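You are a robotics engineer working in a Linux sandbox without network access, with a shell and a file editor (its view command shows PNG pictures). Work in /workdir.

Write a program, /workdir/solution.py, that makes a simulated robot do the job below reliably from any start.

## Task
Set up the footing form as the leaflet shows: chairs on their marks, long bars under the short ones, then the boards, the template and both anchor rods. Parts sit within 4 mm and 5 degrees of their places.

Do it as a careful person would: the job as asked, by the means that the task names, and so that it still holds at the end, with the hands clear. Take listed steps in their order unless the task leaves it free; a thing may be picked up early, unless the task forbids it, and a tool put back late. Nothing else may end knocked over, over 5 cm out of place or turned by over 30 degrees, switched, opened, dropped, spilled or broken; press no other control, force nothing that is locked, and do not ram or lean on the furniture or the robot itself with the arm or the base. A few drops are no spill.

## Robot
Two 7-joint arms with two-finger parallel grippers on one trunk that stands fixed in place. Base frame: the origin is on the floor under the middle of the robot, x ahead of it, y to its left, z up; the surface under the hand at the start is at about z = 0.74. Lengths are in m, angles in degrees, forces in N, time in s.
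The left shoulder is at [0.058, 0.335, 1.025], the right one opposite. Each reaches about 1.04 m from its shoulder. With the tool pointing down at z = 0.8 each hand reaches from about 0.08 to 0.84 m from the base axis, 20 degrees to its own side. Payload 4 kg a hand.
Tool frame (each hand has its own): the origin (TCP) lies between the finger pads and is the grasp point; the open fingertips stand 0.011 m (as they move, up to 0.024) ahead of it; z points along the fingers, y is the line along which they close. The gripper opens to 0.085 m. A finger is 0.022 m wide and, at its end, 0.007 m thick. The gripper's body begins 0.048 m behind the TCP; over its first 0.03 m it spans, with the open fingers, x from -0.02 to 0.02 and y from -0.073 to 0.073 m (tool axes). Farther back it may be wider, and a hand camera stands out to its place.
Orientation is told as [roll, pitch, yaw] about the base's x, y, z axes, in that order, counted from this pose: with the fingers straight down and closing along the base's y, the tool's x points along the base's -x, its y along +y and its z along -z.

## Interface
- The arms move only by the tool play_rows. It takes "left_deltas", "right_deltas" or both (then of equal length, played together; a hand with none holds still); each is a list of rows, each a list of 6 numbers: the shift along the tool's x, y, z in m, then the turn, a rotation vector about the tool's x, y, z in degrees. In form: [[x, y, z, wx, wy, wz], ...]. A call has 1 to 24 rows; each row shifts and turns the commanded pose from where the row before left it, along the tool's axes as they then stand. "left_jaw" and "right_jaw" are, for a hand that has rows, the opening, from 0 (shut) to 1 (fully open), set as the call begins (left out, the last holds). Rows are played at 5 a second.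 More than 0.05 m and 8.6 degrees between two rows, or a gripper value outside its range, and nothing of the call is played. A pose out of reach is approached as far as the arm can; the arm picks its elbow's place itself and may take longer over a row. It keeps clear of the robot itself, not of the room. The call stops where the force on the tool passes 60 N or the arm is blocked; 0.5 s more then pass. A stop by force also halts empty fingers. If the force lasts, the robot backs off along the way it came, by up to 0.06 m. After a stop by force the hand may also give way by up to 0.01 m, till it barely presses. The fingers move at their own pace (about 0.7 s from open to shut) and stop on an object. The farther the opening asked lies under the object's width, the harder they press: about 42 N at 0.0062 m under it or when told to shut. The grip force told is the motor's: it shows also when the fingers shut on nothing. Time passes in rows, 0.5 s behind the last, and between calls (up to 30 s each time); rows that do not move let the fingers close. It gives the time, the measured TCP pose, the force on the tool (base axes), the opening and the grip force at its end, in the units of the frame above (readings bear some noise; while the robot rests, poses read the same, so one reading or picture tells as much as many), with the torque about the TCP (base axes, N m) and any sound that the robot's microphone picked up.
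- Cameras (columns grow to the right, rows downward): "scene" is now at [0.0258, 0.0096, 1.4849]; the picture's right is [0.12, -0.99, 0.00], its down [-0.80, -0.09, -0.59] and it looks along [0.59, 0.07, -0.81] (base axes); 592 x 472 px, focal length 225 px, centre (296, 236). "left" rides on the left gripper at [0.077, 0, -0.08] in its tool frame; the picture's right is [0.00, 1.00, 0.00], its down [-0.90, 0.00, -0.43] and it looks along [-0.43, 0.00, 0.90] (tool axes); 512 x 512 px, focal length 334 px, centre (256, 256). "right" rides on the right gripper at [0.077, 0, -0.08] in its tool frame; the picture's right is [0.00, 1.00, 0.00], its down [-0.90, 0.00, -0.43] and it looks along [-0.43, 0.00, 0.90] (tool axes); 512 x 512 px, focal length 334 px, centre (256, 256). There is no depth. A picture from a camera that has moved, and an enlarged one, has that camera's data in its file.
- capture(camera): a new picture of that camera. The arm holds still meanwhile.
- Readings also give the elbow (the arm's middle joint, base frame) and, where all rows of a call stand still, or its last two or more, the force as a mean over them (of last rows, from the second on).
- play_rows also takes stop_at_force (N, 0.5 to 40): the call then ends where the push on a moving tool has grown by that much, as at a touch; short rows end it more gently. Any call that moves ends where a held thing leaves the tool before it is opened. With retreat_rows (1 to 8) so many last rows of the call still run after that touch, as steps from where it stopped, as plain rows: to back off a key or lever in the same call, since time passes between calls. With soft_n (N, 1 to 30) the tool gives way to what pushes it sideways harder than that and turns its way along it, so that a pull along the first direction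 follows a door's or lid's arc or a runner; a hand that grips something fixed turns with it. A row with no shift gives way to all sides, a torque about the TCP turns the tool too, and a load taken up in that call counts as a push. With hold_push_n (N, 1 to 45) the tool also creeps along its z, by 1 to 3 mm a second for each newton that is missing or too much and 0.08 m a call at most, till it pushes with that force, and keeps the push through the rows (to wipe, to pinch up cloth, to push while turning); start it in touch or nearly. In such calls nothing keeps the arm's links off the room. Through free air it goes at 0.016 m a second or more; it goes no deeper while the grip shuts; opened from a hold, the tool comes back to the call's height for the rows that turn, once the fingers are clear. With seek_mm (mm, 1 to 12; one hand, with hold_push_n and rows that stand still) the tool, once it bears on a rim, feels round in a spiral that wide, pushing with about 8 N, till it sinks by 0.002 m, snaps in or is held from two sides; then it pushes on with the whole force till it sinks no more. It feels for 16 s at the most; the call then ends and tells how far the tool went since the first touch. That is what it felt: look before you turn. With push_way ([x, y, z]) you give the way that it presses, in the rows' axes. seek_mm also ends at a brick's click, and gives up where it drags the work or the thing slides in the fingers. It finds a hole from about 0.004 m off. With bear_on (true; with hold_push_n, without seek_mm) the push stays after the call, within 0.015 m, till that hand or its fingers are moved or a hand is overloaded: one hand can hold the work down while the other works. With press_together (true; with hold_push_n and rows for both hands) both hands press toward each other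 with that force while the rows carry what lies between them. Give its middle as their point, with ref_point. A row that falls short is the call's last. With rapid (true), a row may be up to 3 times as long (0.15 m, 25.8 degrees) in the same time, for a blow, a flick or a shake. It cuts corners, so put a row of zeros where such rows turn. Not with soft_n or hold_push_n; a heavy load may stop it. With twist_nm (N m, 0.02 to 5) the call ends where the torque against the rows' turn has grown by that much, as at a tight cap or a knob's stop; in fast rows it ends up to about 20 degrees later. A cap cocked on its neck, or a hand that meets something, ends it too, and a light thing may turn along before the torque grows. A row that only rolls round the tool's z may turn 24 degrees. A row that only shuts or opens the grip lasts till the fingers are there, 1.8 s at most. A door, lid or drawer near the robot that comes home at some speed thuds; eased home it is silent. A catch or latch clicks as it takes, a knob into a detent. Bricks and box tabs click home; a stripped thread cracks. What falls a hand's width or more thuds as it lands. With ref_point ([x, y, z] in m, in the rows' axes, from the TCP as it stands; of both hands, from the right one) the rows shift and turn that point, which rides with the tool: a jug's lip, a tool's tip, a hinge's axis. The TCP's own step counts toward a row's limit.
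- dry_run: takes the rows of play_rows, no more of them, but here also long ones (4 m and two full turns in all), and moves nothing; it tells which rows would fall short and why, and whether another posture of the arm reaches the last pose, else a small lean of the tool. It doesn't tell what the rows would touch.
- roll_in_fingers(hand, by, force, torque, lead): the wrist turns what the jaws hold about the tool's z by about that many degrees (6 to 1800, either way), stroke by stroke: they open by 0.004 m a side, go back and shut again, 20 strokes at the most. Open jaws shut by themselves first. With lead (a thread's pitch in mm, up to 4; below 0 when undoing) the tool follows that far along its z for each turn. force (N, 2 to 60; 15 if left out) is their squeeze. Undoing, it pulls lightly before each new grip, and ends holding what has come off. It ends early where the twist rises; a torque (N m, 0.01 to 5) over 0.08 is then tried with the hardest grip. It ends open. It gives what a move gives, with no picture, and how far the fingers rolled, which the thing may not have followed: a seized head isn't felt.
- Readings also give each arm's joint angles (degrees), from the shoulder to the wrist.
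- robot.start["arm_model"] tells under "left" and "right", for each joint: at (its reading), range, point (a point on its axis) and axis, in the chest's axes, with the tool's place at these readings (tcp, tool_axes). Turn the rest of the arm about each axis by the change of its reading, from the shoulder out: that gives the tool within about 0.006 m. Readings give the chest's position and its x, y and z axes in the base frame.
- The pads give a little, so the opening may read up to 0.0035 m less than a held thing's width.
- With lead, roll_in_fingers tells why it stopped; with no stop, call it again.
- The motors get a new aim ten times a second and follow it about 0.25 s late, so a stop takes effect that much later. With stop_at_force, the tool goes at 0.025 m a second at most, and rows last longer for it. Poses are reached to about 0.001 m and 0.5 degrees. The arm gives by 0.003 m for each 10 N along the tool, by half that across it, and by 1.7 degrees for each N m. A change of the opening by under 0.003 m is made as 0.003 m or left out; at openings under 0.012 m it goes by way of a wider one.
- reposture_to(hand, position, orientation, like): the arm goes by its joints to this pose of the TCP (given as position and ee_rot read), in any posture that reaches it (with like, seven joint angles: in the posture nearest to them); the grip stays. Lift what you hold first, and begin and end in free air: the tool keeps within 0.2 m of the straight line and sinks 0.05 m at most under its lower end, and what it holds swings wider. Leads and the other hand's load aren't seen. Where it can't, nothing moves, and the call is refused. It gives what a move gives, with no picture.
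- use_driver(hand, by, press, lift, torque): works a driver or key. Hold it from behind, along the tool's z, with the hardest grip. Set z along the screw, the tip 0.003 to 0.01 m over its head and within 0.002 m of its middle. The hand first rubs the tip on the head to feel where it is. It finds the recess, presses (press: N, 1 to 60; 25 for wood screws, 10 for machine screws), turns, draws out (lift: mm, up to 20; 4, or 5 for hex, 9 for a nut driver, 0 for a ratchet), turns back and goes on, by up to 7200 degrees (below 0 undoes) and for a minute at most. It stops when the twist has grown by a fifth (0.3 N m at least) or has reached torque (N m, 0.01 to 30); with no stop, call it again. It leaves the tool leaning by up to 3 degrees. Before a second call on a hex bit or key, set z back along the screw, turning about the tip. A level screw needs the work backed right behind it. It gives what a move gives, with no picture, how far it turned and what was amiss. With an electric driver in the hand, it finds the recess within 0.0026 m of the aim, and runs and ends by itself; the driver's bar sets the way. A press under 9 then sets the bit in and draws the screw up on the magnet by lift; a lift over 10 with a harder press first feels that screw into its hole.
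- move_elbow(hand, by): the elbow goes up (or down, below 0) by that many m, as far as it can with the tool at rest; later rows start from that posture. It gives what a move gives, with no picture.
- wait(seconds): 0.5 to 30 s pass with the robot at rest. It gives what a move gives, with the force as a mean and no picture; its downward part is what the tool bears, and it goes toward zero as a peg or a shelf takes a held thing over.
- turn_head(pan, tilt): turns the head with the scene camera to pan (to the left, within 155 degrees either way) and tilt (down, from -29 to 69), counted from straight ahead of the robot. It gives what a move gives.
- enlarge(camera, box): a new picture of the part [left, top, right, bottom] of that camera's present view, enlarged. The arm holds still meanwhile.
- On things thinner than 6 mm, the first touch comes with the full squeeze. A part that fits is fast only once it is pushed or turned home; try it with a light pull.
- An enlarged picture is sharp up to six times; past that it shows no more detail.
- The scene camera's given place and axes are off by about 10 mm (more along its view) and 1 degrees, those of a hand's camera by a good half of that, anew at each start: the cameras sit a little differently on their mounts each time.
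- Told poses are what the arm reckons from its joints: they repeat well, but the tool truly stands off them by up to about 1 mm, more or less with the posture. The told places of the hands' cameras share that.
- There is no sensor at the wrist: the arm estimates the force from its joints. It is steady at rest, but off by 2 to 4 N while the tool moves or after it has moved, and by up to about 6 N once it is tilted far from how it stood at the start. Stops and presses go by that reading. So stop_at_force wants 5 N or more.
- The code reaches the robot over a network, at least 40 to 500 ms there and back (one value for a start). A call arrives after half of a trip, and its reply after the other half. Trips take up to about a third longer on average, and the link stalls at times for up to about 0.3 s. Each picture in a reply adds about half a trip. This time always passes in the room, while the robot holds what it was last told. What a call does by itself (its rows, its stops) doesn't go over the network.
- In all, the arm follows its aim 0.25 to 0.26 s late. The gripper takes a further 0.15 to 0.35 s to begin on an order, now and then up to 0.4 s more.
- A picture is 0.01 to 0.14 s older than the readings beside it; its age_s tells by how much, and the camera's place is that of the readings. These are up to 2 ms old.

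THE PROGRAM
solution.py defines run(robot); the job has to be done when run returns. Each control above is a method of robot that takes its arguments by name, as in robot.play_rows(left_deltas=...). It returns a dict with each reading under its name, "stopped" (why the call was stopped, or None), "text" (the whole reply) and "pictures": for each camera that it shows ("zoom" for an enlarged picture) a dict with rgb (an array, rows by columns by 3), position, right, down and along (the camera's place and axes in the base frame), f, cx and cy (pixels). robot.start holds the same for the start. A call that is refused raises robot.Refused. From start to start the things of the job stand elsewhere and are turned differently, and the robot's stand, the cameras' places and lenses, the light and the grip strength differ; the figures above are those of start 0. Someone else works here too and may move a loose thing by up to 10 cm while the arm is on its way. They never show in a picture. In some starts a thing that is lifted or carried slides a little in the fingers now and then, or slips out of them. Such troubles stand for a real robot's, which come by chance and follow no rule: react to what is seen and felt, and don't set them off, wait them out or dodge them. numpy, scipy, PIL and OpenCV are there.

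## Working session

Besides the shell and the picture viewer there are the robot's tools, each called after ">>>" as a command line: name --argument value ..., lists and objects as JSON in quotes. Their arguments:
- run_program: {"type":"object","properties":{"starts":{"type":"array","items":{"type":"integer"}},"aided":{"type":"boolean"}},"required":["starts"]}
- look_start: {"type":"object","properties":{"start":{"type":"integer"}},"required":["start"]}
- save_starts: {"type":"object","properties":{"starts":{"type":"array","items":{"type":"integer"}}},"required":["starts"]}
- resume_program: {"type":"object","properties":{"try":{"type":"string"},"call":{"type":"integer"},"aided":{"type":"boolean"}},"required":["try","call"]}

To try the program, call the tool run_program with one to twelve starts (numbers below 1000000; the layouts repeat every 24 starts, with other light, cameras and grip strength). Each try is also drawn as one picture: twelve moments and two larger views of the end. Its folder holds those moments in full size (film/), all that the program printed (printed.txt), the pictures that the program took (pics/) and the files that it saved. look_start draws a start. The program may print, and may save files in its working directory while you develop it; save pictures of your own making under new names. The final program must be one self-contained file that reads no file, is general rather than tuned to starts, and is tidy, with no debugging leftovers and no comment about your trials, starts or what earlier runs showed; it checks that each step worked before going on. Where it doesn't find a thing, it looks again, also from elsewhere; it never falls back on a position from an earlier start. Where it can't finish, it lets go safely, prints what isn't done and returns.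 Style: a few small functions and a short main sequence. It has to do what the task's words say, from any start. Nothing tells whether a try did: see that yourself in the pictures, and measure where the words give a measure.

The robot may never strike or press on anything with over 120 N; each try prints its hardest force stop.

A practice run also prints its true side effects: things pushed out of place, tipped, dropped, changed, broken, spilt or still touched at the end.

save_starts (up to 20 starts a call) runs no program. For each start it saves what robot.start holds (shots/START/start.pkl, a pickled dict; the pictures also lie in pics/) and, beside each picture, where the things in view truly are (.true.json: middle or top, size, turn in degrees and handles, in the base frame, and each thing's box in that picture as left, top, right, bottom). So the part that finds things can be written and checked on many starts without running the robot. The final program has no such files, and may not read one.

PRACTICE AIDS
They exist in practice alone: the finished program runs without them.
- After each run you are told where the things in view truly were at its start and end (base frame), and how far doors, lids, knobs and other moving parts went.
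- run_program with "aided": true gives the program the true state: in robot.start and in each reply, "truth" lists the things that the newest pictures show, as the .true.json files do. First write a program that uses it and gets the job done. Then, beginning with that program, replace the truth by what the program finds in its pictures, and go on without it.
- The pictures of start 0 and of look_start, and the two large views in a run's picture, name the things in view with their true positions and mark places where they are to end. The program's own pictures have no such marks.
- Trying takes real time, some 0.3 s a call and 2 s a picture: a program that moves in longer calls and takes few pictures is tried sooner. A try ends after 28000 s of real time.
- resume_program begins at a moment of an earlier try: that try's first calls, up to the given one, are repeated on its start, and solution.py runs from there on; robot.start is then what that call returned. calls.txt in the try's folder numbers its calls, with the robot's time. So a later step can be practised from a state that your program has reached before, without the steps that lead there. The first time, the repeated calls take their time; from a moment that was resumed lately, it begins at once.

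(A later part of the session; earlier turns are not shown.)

```bash
cd /workdir && cat src/a_geo.py src/b_view.py
```

```text
"""Sets up the footing form: chairs, long bars, short bars, boards, template, anchor rods.

Parts are found by colour and shape, then measured by fitting their edge models to the
pictures. All poses are 4x4 matrices in the base frame; lengths in m, angles in radians.
"""
from collections import Counter, namedtuple
from functools import cached_property, lru_cache
from itertools import product

import cv2
import numpy as np
from numpy.linalg import inv, norm
from scipy.linalg import block_diag
from scipy.ndimage import gaussian_filter1d
from scipy.optimize import least_squares
from scipy.spatial import ConvexHull
from scipy.spatial.transform import Rotation

DEG = np.pi / 180
TABLE = 0.74


# ---------------------------------------------------------------- geometry

def frame(shift=(0, 0, 0), turn=(0, 0, 0)):
    pose = np.eye(4)
    pose[:3, :3] = cv2.Rodrigues(np.array(turn, float))[0]
    pose[:3, 3] = shift
    return pose


def flat(x, y, z, yaw=0.0):
    return frame((x, y, z), (0, 0, yaw))


def nudge(six):
    return frame(six[:3], six[3:6])


def raised(pose, height):
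    return frame((0, 0, height)) @ pose


def apply(pose, points):
    return np.asarray(points) @ pose[:3, :3].T + pose[:3, 3]


def turn_of(pose):
    return Rotation.from_matrix(pose[:3, :3]).as_rotvec()


def yaw_of(pose):
    return np.arctan2(pose[1, 0], pose[0, 0])


def wrap(angle):
    return (angle + np.pi) % (2 * np.pi) - np.pi


def unit(vectors):
    return vectors / np.maximum(norm(vectors, axis=-1, keepdims=True), 1e-12)


def gap(a, b):
    """Distance and angle between two poses."""
    return norm(a[:3, 3] - b[:3, 3]), norm(turn_of(inv(a) @ b))


def tool_pose(point, heading, lean=(0, 0)):
    """Fingers down, camera toward the heading, then the fingers swung toward the lean."""
    return frame(point, (lean[1], -lean[0], 0)) @ flat(0, 0, 0, heading) @ np.diag([1., -1, -1, 1])


def heading_and_lean(tools):
    x, z = tools[..., :3, 0], tools[..., :3, 2]
    ahead = x[..., :2] + z[..., :2] * x[..., 2:] / (1.000001 - z[..., 2:])
    return np.arctan2(ahead[..., 1], ahead[..., 0]), unit(z[..., :2]) * np.arccos(np.clip(-z[..., 2:], -1, 1))


# ---------------------------------------------------------------- shapes

class Shape:
    """Boxes and cylinders (along x) that hide and obstruct, and edges to match in pictures.

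    An edge sample is a row: point, tangent, and the side that is brighter (zero if unknown).
    """

    def __init__(self, spacing=0.004, vagueness=0.0004):
        self.spacing, self.vagueness, self.boxes, self.cylinders = spacing, vagueness, [], []
        self.edges = np.zeros((0, 9))

    def box(self, x, y, z):
        self.boxes.append(np.sort([x, y, z]).T)

    def cylinder(self, start, end, radius):
        self.cylinders.append((start, end, radius))
        self.box((start, end), (-radius, radius), (-radius, radius))

    def line(self, a, b, bright=(0, 0, 0)):
        a, b = np.array(a, float), np.array(b, float)
        count = max(1, round(norm(b - a) / self.spacing))
        rows = [np.r_[a + (b - a) * (i + 0.5) / count, unit(b - a), bright] for i in range(count)]
        self.edges = np.vstack([self.edges, rows])

    def outline(self, x, y, z, inside=0, corner=0.0):
        """A level rectangle; inside is 1 where it is brighter than its surroundings, -1 where darker."""
        (x0, x1), (y0, y1) = sorted(x), sorted(y)
        for side, sign in ((y0, inside), (y1, -inside)):
            self.line((x0 + corner, side, z), (x1 - corner, side, z), (0, sign, 0))
        for side, sign in ((x0, inside), (x1, -inside)):
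            self.line((side, y0 + corner, z), (side, y1 - corner, z), (sign, 0, 0))

    def uprights(self, xs, ys, z):
        for x, y in product(xs, ys):
            self.line((x, y, z[0]), (x, y, z[1]))

    def hole(self, x, z, radius):
        for angle in np.arange(12) * np.pi / 6:
            out = np.array([np.cos(angle), np.sin(angle), 0])
            self.edges = np.vstack([self.edges, np.r_[(x, 0, z) + radius * out, -out[1], out[0], 0, out]])

    def samples(self, eye):
        """The edges, with the outlines that the cylinders show to an eye in the shape's frame."""
        rows = [self.edges]
        toward = np.r_[0, unit(eye[1:])]
        across = np.cross((1, 0, 0), toward)
        for start, end, radius in self.cylinders:
            count = max(1, round((end - start) / self.spacing))
            along = np.outer(start + (end - start) * (np.arange(count) + 0.5) / count, (1, 0, 0))
            cosine = min(radius / max(norm(eye[1:]), 1e-6), 1)
            for sign in (-1, 1):
                out = cosine * toward + sign * np.sqrt(1 - cosine ** 2) * across
                rows.append(np.c_[along + radius * out, np.tile(np.r_[1, 0, 0, out], (count, 1))])
            for x, sign in ((start, -1), (end, 1)):
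                facing = np.sign(eye[0] - x) == sign
                angles = np.linspace(-1.1, 1.1, int(radius / 0.0009)) + np.pi * facing
                out = np.outer(np.cos(angles), toward) + np.outer(np.sin(angles), across)
                rows.append(np.c_[(x, 0, 0) + radius * out, np.cross((1, 0, 0), out),
                                  np.tile((sign, 0, 0), (len(out), 1))])
        return np.vstack(rows)

    @cached_property
    def corners(self):
        return np.array([corner for low, high in self.boxes for corner in product(*zip(low, high))])

    @cached_property
    def bounds(self):
        return np.array([self.corners.min(0), self.corners.max(0)])

    @cached_property
    def core(self):
        """Points spread through the inside of the boxes."""
        points = []
        for low, high in self.boxes:
            counts = np.ceil((high - low) / max(2.5 * self.spacing, 0.0075)).astype(int)
            axes = [a + (b - a) * (np.arange(n) + 0.5) / n for a, b, n in zip(low, high, counts)]
            points.append(np.stack(np.meshgrid(*axes), -1).reshape(-1, 3))
        return np.vstack(points)

    @cached_property
    def skin(self):
        """Points on the faces of the boxes, closer on the thin ones."""
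        points = []
        for low, high in self.boxes:
            spacing = np.clip((high - low).min() / 3, 0.003, 0.012)
            axes = [np.linspace(a, b, int(np.ceil((b - a) / spacing)) + 1) for a, b in zip(low, high)]
            grid = np.stack(np.meshgrid(*axes), -1).reshape(-1, 3)
            points.append(grid[((grid == low) | (grid == high)).any(1)])
        return np.vstack(points)


def both(half):
    return -half, half


THICK, HIGH, NOTCH, NOTCH_DEPTH = 0.019, 0.0889, 0.0206, 0.045
MARK_X, MARK_Y = 0.075, 0.05
WALL_X, WALL_Y = 0.1365, 0.1111
PLATE, SEAT, CHAIR_HIGH, PIN = 0.012, 0.0297, 0.06, 0.016
BAR = 0.0127
ROD_HOLE, ROD_BELOW, NUT_TOP, ROD_TOP, WASHER = 0.035, 0.08, 0.014, 0.035, 0.016


def casting_shape():
    shape = Shape(0.007, 0.00015)
    shape.box(both(0.1845), both(0.157), (-PLATE, 0))
    shape.outline(both(0.1843), both(0.157), -0.0005)
    for x, y in product(both(MARK_X), both(MARK_Y)):
        for half, inside in ((0.0245, 1), (0.0215, -1)):
            shape.outline((x - half, x + half), (y - half, y + half), 0, inside, 0.003)
    for sign in (-1, 1):
        for x, y in (((sign * 0.147, sign * 0.166), both(0.07)), (both(0.08), (sign * 0.1215, sign * 0.1405))):
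            shape.box(x, y, (0, 0.0117))
            shape.outline(x, y, 0.0117, 1)
    return shape


def chair_shape():
    shape = Shape(0.002)
    shape.box(both(0.02), both(0.02), (0, 0.0035))
    shape.outline(both(0.02), both(0.02), 0.0035, corner=0.005)
    shape.outline(both(0.02), both(0.02), 0, corner=0.005)
    shape.box(both(0.0115), both(0.0115), (SEAT - 0.004, SEAT))
    shape.outline(both(0.0115), both(0.0115), SEAT, corner=0.005)
    for sx, sy in product((-1, 1), repeat=2):
        x, y = (sx * 0.007, sx * 0.0135), (sy * 0.007, sy * 0.0135)
        tip_x, tip_y = (sx * 0.0105, sx * 0.0135), (sy * 0.0105, sy * 0.0135)
        shape.box(x, y, (0.0035, 0.05))
        shape.box(tip_x, tip_y, (0.05, CHAIR_HIGH))
        shape.uprights(x, y, (0.005, 0.049))
        shape.uprights(x[1:], y[1:], (0.049, CHAIR_HIGH))
        shape.outline(tip_x, tip_y, CHAIR_HIGH)
    return shape


def bar_shape(length):
    shape = Shape()
    shape.cylinder(-length / 2, length / 2, BAR / 2 - 0.0004)
    return shape


def board_shape(notch_at, open_above):
    """A board on its edge, with a notch near each end; those with notches above carry a pin."""
    shape, y, top = Shape(), both(THICK / 2), HIGH - 0.0007
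    inner, outer, end = notch_at - NOTCH / 2, notch_at + NOTCH / 2, notch_at + 0.0299
    floor = HIGH - NOTCH_DEPTH if open_above else NOTCH_DEPTH
    body, toothed = ((0, floor), (floor, top)) if open_above else ((floor, top), (0, floor))
    teeth = [(-end, -outer), both(inner), (outer, end)]
    shape.box(both(end), y, body)
    for x in teeth:
        shape.box(x, y, toothed)
    for x in teeth if open_above else [both(end)]:
        shape.outline(x, y, top, 1)
    for x in [both(end)] if open_above else teeth:
        shape.outline(x, y, 0.0003)
    for x in ((-outer, -inner), (inner, outer)):
        shape.outline(x, y, floor)
        shape.uprights(x, y, toothed)
    shape.uprights(both(end), y, (0, top))
    if open_above:
        shape.box(both(0.003), both(0.003), (top, HIGH + PIN))
    return shape


def template_shape():
    shape = Shape()
    shape.box(both(0.158), both(0.019), (0, THICK - 0.0007))
    for z in (0.0007, THICK - 0.0007):
        shape.outline(both(0.158), both(0.019), z)
    for sign, (x, radius) in product((-1, 1), ((ROD_HOLE, 0.0069), (WALL_X, 0.00365))):
        shape.hole(sign * x, THICK - 0.0009, radius)
    return shape


def rod_shape():
    """Along x from the tip to the top, with the origin under the washer."""
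    shape = Shape(0.003)
    for start, end, radius in ((-ROD_BELOW, 0, 0.006), (0, 0.003, WASHER), (0.003, NUT_TOP, 0.0103),
                               (NUT_TOP, ROD_TOP, 0.006)):
        shape.cylinder(start, end, radius)
    return shape


def block_shape():
    shape = Shape()
    shape.box(both(0.065), both(0.03), (0, 0.0395))
    shape.outline(both(0.065), both(0.03), 0.0395, 1)
    for x in both(0.03):
        shape.hole(x, 0.04, 0.0072)
    return shape


def rest_shape():
    shape = Shape()
    for sign in (-1, 1):
        beam, rail = (sign * 0.048, sign * 0.067), (sign * 0.069, sign * 0.083)
        shape.box(both(0.085), beam, (0, 0.013))
        shape.box(rail, both(0.048), (0, 0.01))
        shape.outline(rail, both(0.048), 0.01, 1)
        for x in ((-0.085, -0.074), (-0.052, -0.032), (-0.01, 0.01), (0.032, 0.052), (0.074, 0.085)):
            shape.box(x, beam, (0.013, 0.022))
            shape.outline(x, beam, 0.022, 1)
    return shape


def leaflet_shape():
    """Behind its lower edge, which runs along y."""
    shape = Shape()
    for step in range(6):
        shape.box((0.028 * step, 0.2), both(0.212), (0, 0.045 * (step + 1)))
    return shape


def fingertip_reach(opening):
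    return np.sqrt(0.0572 ** 2 - (opening / 2 - 0.0055) ** 2) - 0.0329


@lru_cache(None)
def gripper_shape(opening):
    shape, half, tip = Shape(), opening / 2, fingertip_reach(opening)
    for sign in (-1, 1):
        for x, inner, outer, near, far in ((0.011, 0, 0.007, 0.012, 0), (0.011, 0, 0.010, 0.024, 0.012),
                                           (0.011, 0, 0.014, 0.038, 0.024), (0.0195, 0.002, 0.032, 0.072, 0.038)):
            shape.box(both(x), (sign * (half + inner), sign * (half + outer)), (tip - near, tip - far))
    shape.box(both(0.02), both(0.073), (-0.1, -0.048))
    shape.box(both(0.04), both(0.045), (-0.15, -0.075))
    shape.box(both(0.047), both(0.047), (-0.36, -0.15))
    shape.box((0.047, 0.08), both(0.047), (-0.2, -0.14))
    shape.box((0.058, 0.106), both(0.02), (-0.12, -0.074))
    return shape


def fingertips_shape():
    """The outline that the open pads show to the hand's camera."""
    shape, tip = Shape(0.0015, 0), fingertip_reach(0.085)
    shape.box(both(0.001), both(0.001), (0, 0.001))
    for sign in (-1, 1):
        inner = sign * 0.0425
        shape.line((0.009, inner, tip), (-0.009, inner, tip), (0, -sign, 0))
        shape.line((-0.011, inner, tip - 0.003), (-0.011, inner, tip - 0.034), (0, -sign, 0))
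        shape.line((0.011, inner, tip), (0.011, inner + sign * 0.006, tip))
    return shape


SHAPES = {
    "casting board": casting_shape(), "chair": chair_shape(),
    "long bar": bar_shape(0.21), "short bar": bar_shape(0.16),
    "short board": board_shape(WALL_Y, True), "long board": board_shape(WALL_X, False),
    "template": template_shape(), "rod": rod_shape(),
    "rod block": block_shape(), "bar rest": rest_shape(), "leaflet": leaflet_shape(),
    "fingertips": fingertips_shape(),
}


def crossing(boxes, eye, rays):
    """How far along each ray it enters and leaves each box."""
    a, b = (boxes[:, 0] - eye) / rays, (boxes[:, 1] - eye) / rays
    return np.minimum(a, b).max(2), np.maximum(a, b).min(2)


class Thing:
    """A shape at a pose. A fitted thing also tells what share of how many edge samples were met."""

    def __init__(self, kind, pose, shape=None):
        self.kind, self.pose, self.shape = kind, pose, shape or SHAPES[kind]
        self.share, self.count = 0.0, 0

    @property
    def at(self):
        return self.pose[:3, 3]

    @property
    def corners(self):
        return apply(self.pose, self.shape.corners)

    @property
    def middle(self):
        return apply(self.pose, self.shape.bounds.mean(0))

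    def moved(self, pose):
        return Thing(self.kind, pose, self.shape)

    def adopt(self, fit):
        """Takes on a new measurement; one that differs by no more than its noise counts half."""
        step = inv(self.pose) @ fit.pose
        slight = norm(fit.corners - self.corners, axis=1).max() < 0.002
        self.pose = self.pose @ frame(step[:3, 3] / 2, turn_of(step) / 2) if slight else fit.pose

    def distance(self, points, limit=np.inf):
        """Of each point from the thing's boxes, up to the limit; below zero inside."""
        (low, high), boxes = self.shape.bounds, np.array(self.shape.boxes)
        local, distances = apply(inv(self.pose), points), np.full(len(points), limit)
        near = ((local > low - limit) & (local < high + limit)).all(1)
        out = np.maximum(boxes[:, 0] - local[near, None], local[near, None] - boxes[:, 1])
        distances[near] = (norm(np.maximum(out, 0), axis=2) + np.minimum(out.max(2), 0)).min(1)
        return np.minimum(distances, limit)

    def hides(self, points, eye):
        """Which points lie behind the thing, seen from the eye."""
        back = inv(self.pose)
        eye = apply(back, eye)
        rays = (apply(back, points) - eye)[:, None] + 1e-9
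        enter, leave = crossing(self.shape.bounds[None], eye, rays)
        hidden = ((enter < leave) & (enter < 1) & (leave > 0))[:, 0]
        if not hidden.any():
            return hidden
        rays = rays[hidden]
        enter, leave = crossing(np.array(self.shape.boxes) + [[0.0004], [-0.0004]], eye, rays)
        if self.shape.cylinders:
            radii = np.array([cylinder[2] for cylinder in self.shape.cylinders]) - 0.0004
            square = (rays[..., 1:] ** 2).sum(2)
            middle = -(rays[..., 1:] @ eye[1:]) / square
            spread = middle ** 2 - (eye[1:] @ eye[1:] - radii ** 2) / square
            half = np.where(spread > 0, np.sqrt(abs(spread)), -1)
            enter, leave = np.maximum(enter, middle - half), np.minimum(leave, middle + half)
        hidden[hidden] = ((enter < leave) & (enter < 1) & (enter > 0)).any(1)
        return hidden


# ---------------------------------------------------------------- pictures and edge fitting

class View:
    """A picture, the pose of its camera, and the parts of the robot that may be in the way."""

    def __init__(self, picture, pose, blockers=(), tint=0.0):
        self.rgb, self.tint, self.cues = picture["rgb"].astype(np.float32), tint, {}
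        self.focal, self.centre = picture["f"], np.array([picture["cx"], picture["cy"]]) - 0.5
        self.pose, self.blockers = pose, blockers

    @property
    def eye(self):
        return self.pose[:3, 3]

    @cached_property
    def redness(self):
        """A picture in which the chairs are bright, whatever light falls on them."""
        return (300 * (self.rgb[..., 0] - self.rgb[..., 1]) / (self.rgb.sum(2) + 25))[..., None].repeat(3, 2)

    def pixels(self, seen):
        """Of points in the camera's frame."""
        return seen[..., :2] / np.maximum(seen[..., 2:], 1e-3) * self.focal + self.centre

    def project(self, points):
        return self.pixels(apply(inv(self.pose), points))

    def shows(self, pixels, margin=3):
        return ((pixels > margin) & (pixels < np.array(self.rgb.shape[1::-1]) - 1 - margin)).all(-1)

    def sees(self, points, things=()):
        clear = self.shows(self.project(points))
        for thing in [*self.blockers, *things]:
            clear[clear] = ~thing.hides(points[clear], self.eye)
        return clear

    def free(self, things, level):
        """A mask of the pixels in which nothing known stands over that level."""
        mask = np.zeros(self.rgb.shape[:2], np.float32)
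        mask[2:-2, 2:-2] = 1
        for thing in [*self.blockers, *things]:
            for corners in thing.corners.reshape(-1, 8, 3):
                seen = apply(inv(self.pose), np.maximum(corners, (-np.inf, -np.inf, level)))
                if corners[:, 2].max() > level and seen[:, 2].min() > 0.01:
                    cv2.fillConvexPoly(mask, cv2.convexHull(np.int32(self.pixels(seen).round())), 0)
        return mask


def told_pose(picture):
    axes = Rotation.from_matrix(np.c_[picture["right"], picture["down"], picture["along"]])
    return frame(picture["position"], axes.as_rotvec())


def lookup(image, pixels):
    pixels = pixels.astype(np.float32)
    return cv2.remap(image, pixels[..., 0], pixels[..., 1], cv2.INTER_LINEAR, borderMode=cv2.BORDER_REPLICATE)


class Trace:
    """The edge samples of a thing that a view shows, and the picture's edges next to them."""

    def __init__(self, view, thing, others):
        eye = apply(inv(thing.pose), view.eye)
        samples = thing.shape.samples(eye)
        rays = samples[:, :3] - eye
        across = np.cross(unit(rays), samples[:, 3:6])
        apart = norm(across, axis=1) * thing.shape.spacing * view.focal / norm(rays, axis=1)
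        keep = np.diff(np.cumsum(np.minimum(apart / 2, 1)) // 1, prepend=0) > 0
        self.view, self.image, self.vagueness, self.sided = view, view.rgb, thing.shape.vagueness, thing.kind != "rod"
        if thing.kind == "chair":
            beyond = [apply(thing.pose, eye + 2 * (rays + side * unit(across))) for side in both(0.001)]
            left, right = (thing.hides(points, view.eye) for points in beyond)
            samples[:, 6:], keep, self.image = unit(across) * (right - 0.5)[:, None], keep & (left != right), view.redness
        self.samples = samples[keep][view.sees(apply(thing.pose, samples[keep, :3]), [thing, *others])]
        self.points, self.met = self.samples[:, :3], np.zeros(len(self.samples), bool)

    def search(self, seen_pose, width):
        """Looks across each sample for the strongest few edges within about that distance."""
        def pixels(offsets):
            return self.view.pixels(apply(seen_pose, self.points + 1e-4 * offsets))
        scale = self.view.focal / apply(seen_pose, self.points)[:, 2]
        self.width, self.slack = np.clip(round(width * np.median(scale)), 3, 45), np.maximum(0.00035 * scale, 0.7)
        self.origin = pixels(0)
        tangent = unit(pixels(self.samples[:, 3:6]) - self.origin)
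        self.normal = tangent[:, ::-1] * (1, -1)
        side = np.sign(((pixels(self.samples[:, 6:]) - self.origin) * self.normal).sum(1))
        self.swell, polarity = side * np.hypot(0.4, self.vagueness * scale), (side * self.sided)[:, None]
        steps = np.arange(-self.width - 3, self.width + 3.1, 0.5)
        across = self.origin[:, None] + steps[:, None] * self.normal[:, None]
        colours = sum(lookup(self.image, across + k * tangent[:, None]) for k in (-2, -1, 0, 1, 2)) / 5
        slope = 2 * gaussian_filter1d(colours, 1.5, axis=1, order=1)
        strength = np.where(polarity, polarity * slope.mean(2), norm(slope, axis=2) / 1.73)
        left, middle, right = strength[:, 4:-6], strength[:, 5:-5], strength[:, 6:-4]
        peaks = np.where((middle > left) & (middle >= right), middle, 0)
        fine = steps[5:-5] + 0.25 * (left - right) / np.minimum(left - 2 * middle + right, -1e-6)
        best = np.argsort(-peaks, axis=1)[:, :4]
        peaks = np.take_along_axis(peaks, best, 1)
        self.found = np.take_along_axis(fine, best, 1)
        self.weight = np.clip((peaks - 1.5) / 5, 0, 1) * np.clip(peaks / (0.5 * peaks[:, :1] + 1e-6), 0, 1)

    def offsets(self, seen_pose):
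        return ((self.view.pixels(apply(seen_pose, self.points)) - self.origin) * self.normal).sum(1)

    def pull(self, offsets, narrowing):
        """How far each sample lies from its likely edge, and the weight of that."""
        spread = np.maximum(self.width / narrowing, self.slack)
        misses = self.found - offsets[:, None]
        likely = self.weight * np.exp(-0.5 * (misses / spread[:, None]) ** 2)
        total = likely.sum(1)
        miss, sure = (likely * misses).sum(1) / (total + 1e-9), total / (total + 0.2)
        self.met = (sure > 0.4) & (abs(miss) < 1.7 * self.slack)
        return miss, sure / np.maximum(spread, 1) ** 2


def align(pairs, arrange, sigma, widths):
    """Finds the parameters, each with its prior spread, that lay the models on the pictures' edges.

    pairs holds (view, thing, other things); arrange gives, for each pair, the thing's pose in the
    camera's frame. The bright parts of each pair may also look a little swollen or shrunk.
    Returns the parameters and the last trace of each pair.
    """
    sigma = np.array(sigma, float)
    values = np.zeros(len(sigma))
    for width in widths:
        poses = arrange(values)
        traces = [Trace(view, thing.moved(view.pose @ pose), others) for (view, thing, others), pose in zip(pairs, poses)]
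        live = [(i, trace) for i, trace in enumerate(traces) if len(trace.points)]
        if not live:
            break
        for i, trace in live:
            trace.search(poses[i], width)

        def offsets(parameters):
            moved = arrange(parameters)
            return np.concatenate([trace.offsets(moved[i]) for i, trace in live])

        slopes = np.stack([offsets(values + step) / 1e-5 for step in 1e-5 * np.eye(len(sigma))], 1)
        slopes = np.hstack([slopes, block_diag(*[trace.swell[:, None] for _, trace in live])])
        begun, firmness = np.r_[values, np.zeros(len(live))], np.r_[sigma ** -2, np.ones(len(live))]
        cuts, change = np.cumsum([len(trace.points) for _, trace in live])[:-1], np.zeros(len(begun))
        for narrowing in np.geomspace(2, 6, 8):
            now = np.split(slopes @ change, cuts)
            misses, weights = np.hstack([trace.pull(part, narrowing) for (_, trace), part in zip(live, now)])
            normal = slopes.T @ (weights[:, None] * slopes) + np.diag(firmness)
            change += np.linalg.solve(normal, slopes.T @ (weights * misses) - firmness * (begun + change))
        values = values + change[:len(sigma)]
    return values, traces


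def refine(thing, views, others, sigma, anchors=(), pivot=None, widths=(0.008, 0.003)):
    """The thing fitted to the views. It may move as sigma says, in the pivot's axes or its own.

    Each view may be a little off; the anchors, things whose poses are known, set it right.
    """
    pivot, centre = thing.pose if pivot is None else pivot, frame(thing.middle)
    held, backs = inv(pivot) @ thing.pose, [inv(view.pose) @ centre for view in views]
    pairs = [(view, thing, others) for view in views]
    pairs += [(view, anchor, [thing, *others]) for anchor in anchors for view in views]

    def arrange(values):
        cameras = [back @ nudge(six) @ frame(-thing.middle) for back, six in zip(backs, values[6:].reshape(-1, 6))]
        poses = [pivot @ nudge(values) @ held] + [anchor.pose for anchor in anchors]
        return [camera @ pose for pose in poses for camera in cameras]

    jitter = [0.001] * 3 + [0.002] * 3 if anchors else [0.0005, 0.0005, 0.001] + [0.0005] * 3
    values, traces = align(pairs, arrange, [*sigma, *jitter * len(views)], widths)
    fitted = thing.moved(pivot @ nudge(values) @ held)
    met = np.concatenate([trace.met for trace in traces[:len(views)]])
    lengthwise = np.concatenate([abs(trace.samples[:, 3]) > 0.7 for trace in traces[:len(views)]])
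    shares = [met[group].mean() for group in (lengthwise, ~lengthwise) if group.sum() >= 5]
    fitted.share, fitted.count = np.mean(shares or 0), len(met)
    return fitted
```

```bash
cd /workdir && cat src/c_arm.py src/d_find.py
```

```text
# ---------------------------------------------------------------- arms

UPPER_ARM, FOREARM, WRIST, REACH, FULL_OPEN = 0.4208, 0.3143, 0.3095, 0.729, 0.085
CAMERA = frame((0.077, 0, -0.08), (0, -25.5 * DEG, 0)) @ flat(0, 0, 0, np.pi / 2)


class Setback(Exception):
    """A step that did not work and may be tried again."""


class Arm:
    """One arm. Its poses are the told ones, corrected by what its camera has seen."""

    def __init__(self, cell, name):
        self.cell, self.robot, self.name = cell, cell.robot, name
        self.side = 1 if name == "left" else -1
        start = self.robot.start
        self.shoulder = np.add(start["chest position"], start["arm_model"][name]["point"][1])
        self.home = tool_pose((0.45, 0.6 * self.side, 1.04), 0.5 * self.side)
        self.offset, self.camera, self.tint = np.eye(4), CAMERA, 0.0
        self.aim = self.told()
        self.load, self.width = None, 0.0  # the part in the fingers, in the tool's frame, and its width there

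    def read(self, what):
        return np.array(self.cell.reply[f"{self.name}_{what}"], float)

    def told(self):
        turn = Rotation.from_euler("xyz", self.read("ee_rot"), degrees=True).as_rotvec()
        return frame(self.read("position"), turn) @ np.diag([-1., 1, -1, 1])

    @property
    def pose(self):
        return self.offset @ self.told()

    @property
    def opening(self):
        return min(round(float(self.read("opening")), 3), FULL_OPEN)

    @property
    def wound(self):
        """Whether the joints have drifted far from the plain posture with the elbow up."""
        joints = self.read("joint angles")
        return min(joints[[1, 5]]) < 0 or abs(joints[[2, 4]]).max() > 75

    def span(self, tools):
        """From the shoulder to the wrist."""
        return tools[..., :3, 3] - WRIST * tools[..., :3, 2] - self.shoulder

    def twist(self, tools):
        """About how far the last joint stands from the middle of its range."""
        span = self.span(tools)
        return wrap(heading_and_lean(tools)[0] - np.arctan2(span[..., 1], span[..., 0]))

    def strain(self, tools):
        """How awkward each pose is with the elbow up; infinite out of reach."""
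        length, along = norm(self.span(tools), axis=-1), unit(self.span(tools))
        cosine = np.clip((FOREARM ** 2 + length ** 2 - UPPER_ARM ** 2) / (2 * FOREARM * length), -1, 1)[..., None]
        forearm = cosine * along - np.sqrt(1 - cosine ** 2) * unit((0, 0, 1) - along[..., 2:] * along)
        bend = np.arccos(np.clip((forearm * tools[..., :3, 2]).sum(-1), -1, 1)) / DEG
        stoop = np.arccos(np.clip((self.span(tools) - FOREARM * forearm)[..., 2] / UPPER_ARM, -1, 1)) / DEG
        twist = abs(self.twist(tools)) / DEG
        strain = (np.maximum(abs(length - 0.52) - 0.14, 0) / 0.04) ** 2 + (twist / 100) ** 4 \
            + (np.maximum(abs(bend - 55) - 35, 0) / 15) ** 2 + (np.maximum(22 - stoop, 0) / 10) ** 2
        return np.where((length > 0.28) & (length < REACH) & (bend < 112) & (twist < 140), strain, np.inf)

    def drawn_in(self, tool):
        """The pose, moved toward the shoulder on its level if it is out of reach."""
        span = self.span(tool)
        excess = norm(span[:2]) - np.sqrt(max(REACH ** 2 - span[2] ** 2, 0.01))
        return frame(np.r_[-max(excess, 0) * unit(span[:2]), 0]) @ tool

    def between(self, a, b, step=0.045, turn=7.5 * DEG):
        """Poses on the straight way from a to b that keep the last joint inside its range."""
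        (heading, lean), (goal_heading, goal_lean) = heading_and_lean(a), heading_and_lean(b)
        swing = wrap(goal_heading - heading)
        swing += 2 * np.pi * round((self.twist(b) - self.twist(a) - swing) / (2 * np.pi))
        count = max(norm(b[:3, 3] - a[:3, 3]) / step, (abs(swing) + norm(goal_lean - lean)) / turn, 1)
        return [tool_pose(a[:3, 3] + t * (b[:3, 3] - a[:3, 3]), heading + t * swing, lean + t * (goal_lean - lean))
                for t in np.linspace(0, 1, int(np.ceil(count - 0.02)) + 1)[1:]]

    def rows(self, goals, **sizes):
        """The told poses on the way through the goals, and the rows that lead there."""
        poses = [self.aim]
        for goal in goals:
            poses += self.between(poses[-1], inv(self.offset) @ goal, **sizes)
        steps = [inv(a) @ b for a, b in zip(poses, poses[1:])]
        return poses[1:], [np.r_[step[:3, 3], turn_of(step) / DEG].tolist() for step in steps]

    def play(self, rows, aim, **options):
        reply = self.cell.reply = self.robot.play_rows(**{f"{self.name}_deltas": rows}, **options)
        distance, angle = gap(aim, self.told())
        self.aim = self.told() if reply["stopped"] or distance > 0.002 or angle > DEG else aim
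        return not reply["stopped"] and distance < 0.008 and angle < 4 * DEG

    def move(self, *goals, step=0.045, **options):
        """Goes through the goals; tells whether it got there."""
        poses, rows = self.rows(goals, step=step)
        return all(self.play(rows[i:i + 24], poses[i:i + 24][-1], **options) for i in range(0, len(rows), 24))

    def set_jaws(self, opening):
        self.play([[0.0] * 6] * 2, self.aim, **{f"{self.name}_jaw": float(np.clip(opening / FULL_OPEN, 0, 1))})

    def can_follow(self, goals):
        rows = self.rows(goals, step=0.5, turn=45 * DEG)[1]
        return "fall short" not in self.robot.dry_run(**{f"{self.name}_deltas": rows[:24]})["text"]

    def reposture(self, tool):
        """Goes by the joints to the pose, with the elbow up and the wrist unwound."""
        told = inv(self.offset) @ tool
        angles = Rotation.from_matrix(told[:3, :3] @ np.diag([-1, 1, -1])).as_euler("xyz", degrees=True)
        bearing = np.arctan2(*self.span(told)[1::-1])
        like = [-self.side * bearing / DEG, 25, 0, 85, 0, 60, -self.side * self.twist(told) / DEG]
        self.cell.reply = self.robot.reposture_to(hand=self.name, position=told[:3, 3].tolist(),
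                                                  orientation=angles.tolist(), like=[float(a) for a in like])
        self.aim = self.told()

    def solids(self):
        """The gripper and the links, as they stand."""
        things = [Thing("hand", self.pose, gripper_shape(self.opening))]
        joints = [self.shoulder, self.read("elbow"), self.shoulder + self.span(self.pose)]
        for a, b in zip(joints, joints[1:]):
            link = Shape()
            link.cylinder(-0.05, norm(b - a) + 0.05, 0.06)
            axis = np.cross((1, 0, 0), b - a)
            things.append(Thing("link", frame(a, unit(axis) * np.arctan2(norm(axis), (b - a)[0])), link))
        return things

    def viewpoint(self, target, distance, twist, lean, aside):
        """The tool pose from which the camera looks at the target from that far."""
        bearing = np.arctan2(*(target - self.shoulder)[1::-1])
        tool = tool_pose((0, 0, 0), bearing + twist, lean * np.array([np.cos(bearing + aside), np.sin(bearing + aside)]))
        return frame(target - apply(tool @ CAMERA, (0, 0, distance))) @ tool


@lru_cache(None)
def hand_points(*openings):
    """Points on the gripper at these openings, and the room that each wants on top of the least."""
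    points = np.unique(np.vstack([gripper_shape(opening).skin for opening in openings]), axis=0)
    return points, np.interp(-points[:, 2], (0.015, 0.05, 0.1, 0.3), (0, 0.003, 0.006, 0.02))


def clearance(points, margins, things, limit):
    """The least room between the points, less their margins, and the things, up to the limit."""
    margins = np.broadcast_to(margins, len(points))
    for thing in things:
        corners, reach = thing.corners, limit + margins
        near = np.nonzero(points[:, 2] - reach < corners[:, 2].max())[0]
        outside = np.maximum(corners.min(0) - points[near], points[near] - corners.max(0)).max(1)
        near = near[outside < reach[near]]
        if len(near):
            limit = min(limit, (thing.distance(points[near], reach[near].max()) - margins[near]).min() + 1e-9)
        if limit < 0:
            break
    return limit


# ---------------------------------------------------------------- finding things

BENCH = (0.38, 1.04, -0.76, 0.84)
GRID = 0.002


def ramp(values, low, high):
    return np.clip((values - low) / (high - low), 0, 1)


def area_around(point, half):
    return point[0] - half, point[0] + half, point[1] - half, point[1] + half


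def level_grid(area, z, step):
    x, y = np.meshgrid(np.arange(area[0], area[1], step), np.arange(area[2], area[3], step))
    return np.stack([x, y, np.full_like(x, z)], -1)


def bench_colours(view):
    """Log colours of the picture where the bench top would be."""
    points = level_grid((0.45, 0.95, -0.65, 0.7), TABLE, 0.008).reshape(-1, 3)
    points = points[view.sees(points)]
    return np.log(lookup(view.rgb, view.project(points)[None])[0] + 4) if len(points) else np.full((1, 3), 5.0)


def bench_tint(views):
    """The colour cast of a camera, from the greyest part of what it sees."""
    colours = np.vstack([bench_colours(view) for view in views])
    tints = colours - colours.mean(1, keepdims=True)
    tint = np.zeros(3)
    for _ in range(3):
        away = norm(tints - tint, axis=1)
        tint = np.median(tints[away <= np.percentile(away, 40)], 0)
    return tint


def cue(view, name):
    """How well each pixel fits a material, from 0 to 1."""
    if not view.cues:
        colours = np.log(cv2.GaussianBlur(view.rgb, (0, 0), 0.8) + 4) - view.tint
        bench = bench_colours(view) - view.tint
        greyness = bench.std(1)
        light = colours.mean(2) - np.median(bench[greyness <= max(np.percentile(greyness, 15), 0.03)])
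        red, yellow = colours[..., 0] - colours[..., 1], colours[..., 1] - colours[..., 2]
        blue = -red - yellow
        cues = {
            "orange": ramp(red, 0.28, 0.42) * ramp(yellow, 0.12, 0.22) * ramp(colours[..., 0], 3.9, 4.3),
            "yellow": ramp(yellow - abs(red), 0.2, 0.35),
            "rust": ramp(red, 0.07, 0.15) * ramp(-red, -0.55, -0.42) * ramp(red - yellow, -0.02, 0.05),
            "pale": ramp(light, 0.08, 0.24) * ramp(-yellow, -0.5, -0.35),
            "steel": ramp(blue - (cv2.medianBlur(np.uint8(np.clip(128 + 250 * blue, 0, 255)), 51) - 127.5) / 250, 0.015, 0.06),
        }
        cues["dark rust"] = cues["rust"] * ramp(-light, 0.1, 0.35)
        cues["wood"] = np.maximum(cues["pale"], ramp(yellow, 0.16, 0.24) * ramp(light, -0.4, -0.1))
        cues["paper"] = cues["pale"] * ramp(blue, -0.03, 0.02)
        view.cues = {key: value.astype(np.float32) for key, value in cues.items()}
    return view.cues[name]


class Pattern:
    """How a thing at rest looks from above: patches of one material at one height over its support.

    The patches are (x, y) ranges about the thing's place; poses gives the ways it may rest there.
    """

    def __init__(self, material, height, patches, poses, least, turns=(0, 180, 3), rim=0.009):
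        self.material, self.height, self.patches, self.poses = material, height, patches, poses
        self.least, self.turns, self.rim = least, turns, rim

    def kernel(self, yaw, side):
        """The patches less their rim: all of it, or on one side alone."""
        half = int((max(np.hypot(max(map(abs, x)), max(map(abs, y))) for x, y in self.patches) + self.rim) / GRID) + 2
        mask = np.zeros((2 * half + 1,) * 2, np.uint8)
        for x, y in self.patches:
            corners = apply(flat(0, 0, 0, yaw), [(x[i], y[j], 0) for i, j in ((0, 0), (0, 1), (1, 1), (1, 0))])
            cv2.fillConvexPoly(mask, np.int32((corners[:, :2] / GRID + half) * 16), 1, shift=4)
        away = cv2.distanceTransform(1 - mask, cv2.DIST_L2, 3) * GRID
        local = apply(flat(0, 0, 0, -yaw), level_grid((-half, half + 1) * 2, 0, 1) * GRID)
        rim = (away > 0.003) & (away < self.rim) & (side * local[..., 1] >= 0)
        rim = rim * np.where(abs(local[..., 0]) > max(max(x) for x, _ in self.patches), 4, 1)
        return np.float32(mask / mask.sum() - rim / max(rim.sum(), 1))

    def places(self, views, others, area, support, most=8):
        """The best matches in a plan view made of all the views, as level poses on the support."""
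        points = level_grid(area, support + self.height, GRID)
        image, seen = np.zeros((2, *points.shape[:2]), np.float32)
        for view in views:
            pixels = view.project(points)
            free = lookup(view.free(others, support + self.height + 0.002), pixels)
            image += free * lookup(cue(view, self.material), pixels)
            seen += free
        image /= np.maximum(seen, 1)
        rows, columns = np.nonzero(image > 0.4)
        if len(rows) < 20:
            return []
        crop = np.s_[max(rows.min() - 20, 0):rows.max() + 20, max(columns.min() - 20, 0):columns.max() + 20]
        image, points = image[crop], points[crop]
        best, yaws = np.zeros_like(image), np.zeros_like(image)
        for yaw in np.arange(*self.turns) * DEG:
            score = np.min([cv2.filter2D(image, -1, self.kernel(yaw, side), borderType=cv2.BORDER_CONSTANT)
                            for side in (both(1) if self.material == "steel" else [0])], 0)
            yaws[score > best] = yaw
            best = np.maximum(best, score)
        found = []
        while len(found) < most and best.max() > self.least:
            at = np.unravel_index(best.argmax(), best.shape)
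            found.append(flat(*points[at][:2], support, yaws[at]))
            local = abs(apply(inv(found[-1]), points))
            best[(local[..., 0] < max(1.8 * self.patches[0][0][1], 0.025)) & (local[..., 1] < 0.02)] = 0
        return found


ROD_SLOPE = np.arcsin((WASHER - 0.006) / (ROD_BELOW - 0.002))
ROD_LYING = frame((0.022, 0, WASHER), (0, -ROD_SLOPE, 0))
CHAIR_LYING = frame((-0.025, 0, 0.02), (0, 96.5 * DEG, 0))
CLEATS = [((sign * 0.147, sign * 0.166), both(0.07)) for sign in (1, -1)] + \
         [(both(0.08), (sign * 0.1215, sign * 0.1405)) for sign in (1, -1)]
BEAMS = [(both(0.085), (sign * 0.048, sign * 0.067)) for sign in (1, -1)] + \
        [((sign * 0.069, sign * 0.083), both(0.048)) for sign in (1, -1)]


def strip(length, width):
    return [(both(length / 2), both(width / 2))]


PATTERNS = {
    "casting board": Pattern("wood", PLATE + 0.012, CLEATS, [frame((0, 0, PLATE))], 0.3, (0, 180, 2), 0.012),
    "rod block": Pattern("pale", 0.04, strip(0.13, 0.058), [np.eye(4)], 0.5, (0, 180, 5)),
    "bar rest": Pattern("pale", 0.018, BEAMS, [np.eye(4)], 0.25),
    "short board": Pattern("pale", HIGH, strip(0.28, 0.017), [np.eye(4)], 0.35, (0, 180, 2)),
    "long board": Pattern("pale", HIGH, strip(0.33, 0.017), [np.eye(4)], 0.35, (0, 180, 2)),
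    "template": Pattern("yellow", THICK, strip(0.316, 0.036), [np.eye(4)], 0.3),
    "long bar": Pattern("dark rust", 0.008, strip(0.21, 0.01), [frame((0, 0, BAR / 2))], 0.35),
    "short bar": Pattern("dark rust", 0.008, strip(0.16, 0.01), [frame((0, 0, BAR / 2))], 0.35),
    "rod": Pattern("steel", 0.013, strip(0.113, 0.01), [ROD_LYING, flat(0, 0, 0, np.pi) @ ROD_LYING], 0.15, (0, 180, 5)),
    "chair": Pattern("orange", 0.022, strip(0.03, 0.03), [np.eye(4)], 0.33, (0, 1, 1), 0.035),
}
RESTING = (0.008, 0.008, 1e-4, 1e-4, 1e-4, 0.08)
SEATED = (0.0015, 0.0015, 1e-4, 1e-3, 1e-3, 0.02)
LEANING = {
    "long bar": (0.008, 0.008, 0.003, 1e-4, 0.02, 0.06), "short bar": (0.008, 0.008, 0.003, 1e-4, 0.03, 0.06),
    "rod": (0.008, 0.006, 0.002, 1e-4, 0.03, 0.08), "chair": (0.005, 0.005, 0.001, 0.01, 0.01, 0.15),
}


def on_the_bench(thing):
    """The thing's pose if it lay flat on the bench where it is."""
    rest = PATTERNS[thing.kind].poses[0]
    return flat(*thing.at[:2], TABLE, yaw_of(thing.pose)) @ frame((-rest[0, 3], 0, 0)) @ rest


def settle(thing, views, others, seated=False):
    """A thing at rest, fitted to the few views that show it best."""
    def worth(view):
        return view.sees(apply(thing.pose, thing.shape.core), others).mean() * view.focal / norm(view.eye - thing.at)

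    worths = {view: worth(view) for view in views}
    best = sorted((view for view in views if worths[view] > 0), key=worths.get)[-4:]
    if not best:
        return thing.moved(thing.pose)
    if seated:
        return refine(thing, best, others, SEATED, pivot=frame(thing.middle), widths=(0.004, 0.0015))
    if thing.kind in LEANING and len(best) > 1:
        thing = refine(thing, best, others, LEANING[thing.kind])
        level = thing.moved(on_the_bench(thing))
        if abs(level.corners - thing.corners)[:, 2].max() > 0.0035:
            return thing
        thing = level
    return refine(thing, best, others, RESTING, pivot=frame(thing.middle))


def cover(kind, poses, views, others, body=None):
    """For each pose, how much of the thing's body falls on its material in the views."""
    body = SHAPES[kind].core if body is None else body
    points = np.stack([apply(pose, body) for pose in poses])
    total, count = np.zeros(len(poses)), 1e-9
    for view in views:
        clear = view.sees(points[len(poses) // 2], others)
        if clear.any():
            total += lookup(cue(view, PATTERNS[kind].material), view.project(points[:, clear])).sum(1)
            count += clear.sum()
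    return total / count


def chair_guesses(place, views, others):
    """The standing and the lying pose near a place that cover the most orange."""
    guesses = []
    for rest, turns in ((np.eye(4), np.arange(0, 90, 10)), (CHAIR_LYING, np.arange(0, 360, 15))):
        best = place
        for reach, yaws in ((0.016, turns * DEG), (0.004, np.linspace(-9, 9, 5) * DEG)):
            steps = np.linspace(-reach, reach, 7)
            tries = [best @ flat(x, y, 0, yaw) for x, y, yaw in product(steps, steps, yaws)]
            best = tries[cover("chair", [pose @ rest for pose in tries], views, others).argmax()]
        guesses.append(best @ rest)
    return guesses


def clash(a, b):
    """Whether two things take up the same room."""
    return any(np.mean(one.distance(apply(two.pose, two.shape.core), 0.002) < 0.001) > 0.15
               for one, two in ((a, b), (b, a)))


def credible(thing, views, others):
    share, covered = {"orange": (0.6, 0.7), "yellow": (0.6, 0.6), "dark rust": (0.6, 0.6), "steel": (0.72, 0.15),
                      "pale": (0.63, 0)}[PATTERNS[thing.kind].material]
    return thing.share > share and thing.count > 40 and cover(thing.kind, [thing.pose], views, others)[0] >= covered


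def merit(thing, views, others):
    """Ranks rival fits. A bar that goes on beyond one of its ends is another bar."""
    beyond = np.outer(thing.shape.bounds[1, 0] + np.array([0.008, 0.016, 0.024]), (1, 0, 0))
    overhang = max(cover(thing.kind, [thing.pose], views, others, sign * beyond)[0] for sign in (-1, 1))
    return (thing.share - 0.4 - 0.25 * overhang * ("bar" in thing.kind)) * thing.count ** 0.3


def best_along(thing, views, others):
    """A long thing also fits fairly well when it is shifted along itself, so its place is searched for."""
    best = settle(thing, views, others)
    for shift in np.array((-1, 1, -2, 2, -3, 3, -4, 4)) * np.ptp(thing.shape.bounds[:, 0]) / 20:
        if best.share < 0.78 and thing.kind in ("short board", "long board", "template", "rod"):
            fit = settle(thing.moved(thing.pose @ frame((shift, 0, 0))), views, others)
            best = fit if fit.share > best.share + 0.03 else best
    return best


def detect(kinds, views, others, most, supports=(TABLE,)):
    """Up to so many things of these kinds that the views show, the likeliest first."""
    found = []
    for kind, support in product(kinds, supports):
        pattern = PATTERNS[kind]
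        for place in pattern.places(views, others, BENCH, support):
            near = [view for view in views if view.shows(view.project(place[:3, 3]), -60)]
            guesses = chair_guesses(place, near, others) if kind == "chair" else [place @ rest for rest in pattern.poses]
            found += [settle(Thing(kind, guess), near, others) for guess in guesses]
    kept = []
    for thing in sorted(found, key=lambda fit: -merit(fit, views, others)):
        if len(kept) < most and thing.share > 0.4 and not any(clash(thing, other) for other in [*kept, *others]):
            thing = best_along(thing, views, [*kept, *others])
            kept += [thing] * int(credible(thing, views, [*kept, *others]))
    return kept


def find_leaflet(view):
    """From the lower edge of the largest sheet of paper at the back of the bench."""
    points = level_grid((0.8, 1.2, -0.5, 0.6), TABLE, 0.004)
    pixels = view.project(points)
    paper = np.uint8(lookup(cue(view, "paper"), pixels) * view.shows(pixels) > 0.5)
    count, labels, stats, _ = cv2.connectedComponentsWithStats(cv2.morphologyEx(paper, cv2.MORPH_OPEN, np.ones((3, 3))))
    if count < 2 or stats[1:, 4].max() < 800:
        return []
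    sheet = labels == 1 + stats[1:, 4].argmax()
    rows = np.nonzero(sheet.any(1))[0]
    edge = points[rows, sheet[rows].argmax(1), :2]
    slope = np.median((edge[20:, 0] - edge[:-20, 0]) / (edge[20:, 1] - edge[:-20, 1]))
    offset = np.median(edge[:, 0] - slope * edge[:, 1])
    span = edge[abs(edge[:, 0] - slope * edge[:, 1] - offset) < 0.008, 1]
    middle = (span.min() + span.max()) / 2
    return [Thing("leaflet", flat(offset + slope * middle, middle, TABLE, -np.arctan(slope)))]


# ---------------------------------------------------------------- calibration

def sight_casting_board(view, area):
    """The casting board as one view shows it, free in all six ways, in a list that is empty without it."""
    for place in PATTERNS["casting board"].places([view], [], area, TABLE, most=2):
        board = Thing("casting board", raised(place, PLATE))
        board = refine(board, [view], [], (0.01, 0.01, 0.02, 0.03, 0.03, 0.03), widths=(0.018, 0.01, 0.005, 0.002))
        if board.share > 0.6 and board.count > 200:
            return [board]
    return []


def sight_fingertips(pictures):
    """Where the camera sits on the hand, judged by the open fingertips alone, and that sighting."""
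    view = View({**pictures[0], "rgb": np.max([picture["rgb"] for picture in pictures], 0)}, CAMERA)
    tips = refine(Thing("fingertips", np.eye(4)), [view], [], [0.008] * 3 + [1e-4] * 3,
                  widths=(0.013, 0.006, 0.003, 0.001))
    view.pose = inv(tips.pose) @ CAMERA
    return view, tips.moved(np.eye(4))


def solve_mount(sightings, fingertips):
    """How a hand camera sits on its hand, and where that arm has the casting board.

    Each sighting is a view, taken to be from the fingertips' mount, and the thing as it showed there.
    """
    first = sightings[0][1]
    level = flat(*first.at[:2], TABLE + PLATE, yaw_of(first.pose))
    sigma = np.array([0.01] * 3 + [0.02] * 3 + [0.03, 0.03, 0.001, 0.003, 0.003, 0.03])

    def misses(values):
        parts = [values / sigma]
        for view, thing in [*sightings, fingertips]:
            points = thing.shape.edges[::len(thing.shape.edges) // 12, :3]
            modelled = np.eye(4)
            if thing.kind == "casting board":
                modelled = level @ nudge(values[6:]) @ flat(0, 0, 0, np.pi * (thing.pose[:3, 0] @ level[:3, 0] < 0))
            pixels = view.pixels(apply(inv(view.pose @ nudge(values)) @ modelled, points))
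            parts.append((pixels - view.project(apply(thing.pose, points))).ravel() / 1.5)
        return np.concatenate(parts)

    values = least_squares(misses, np.zeros(12), x_scale=sigma, loss="soft_l1").x
    return fingertips[0].pose @ nudge(values), level @ nudge(values[6:])
```

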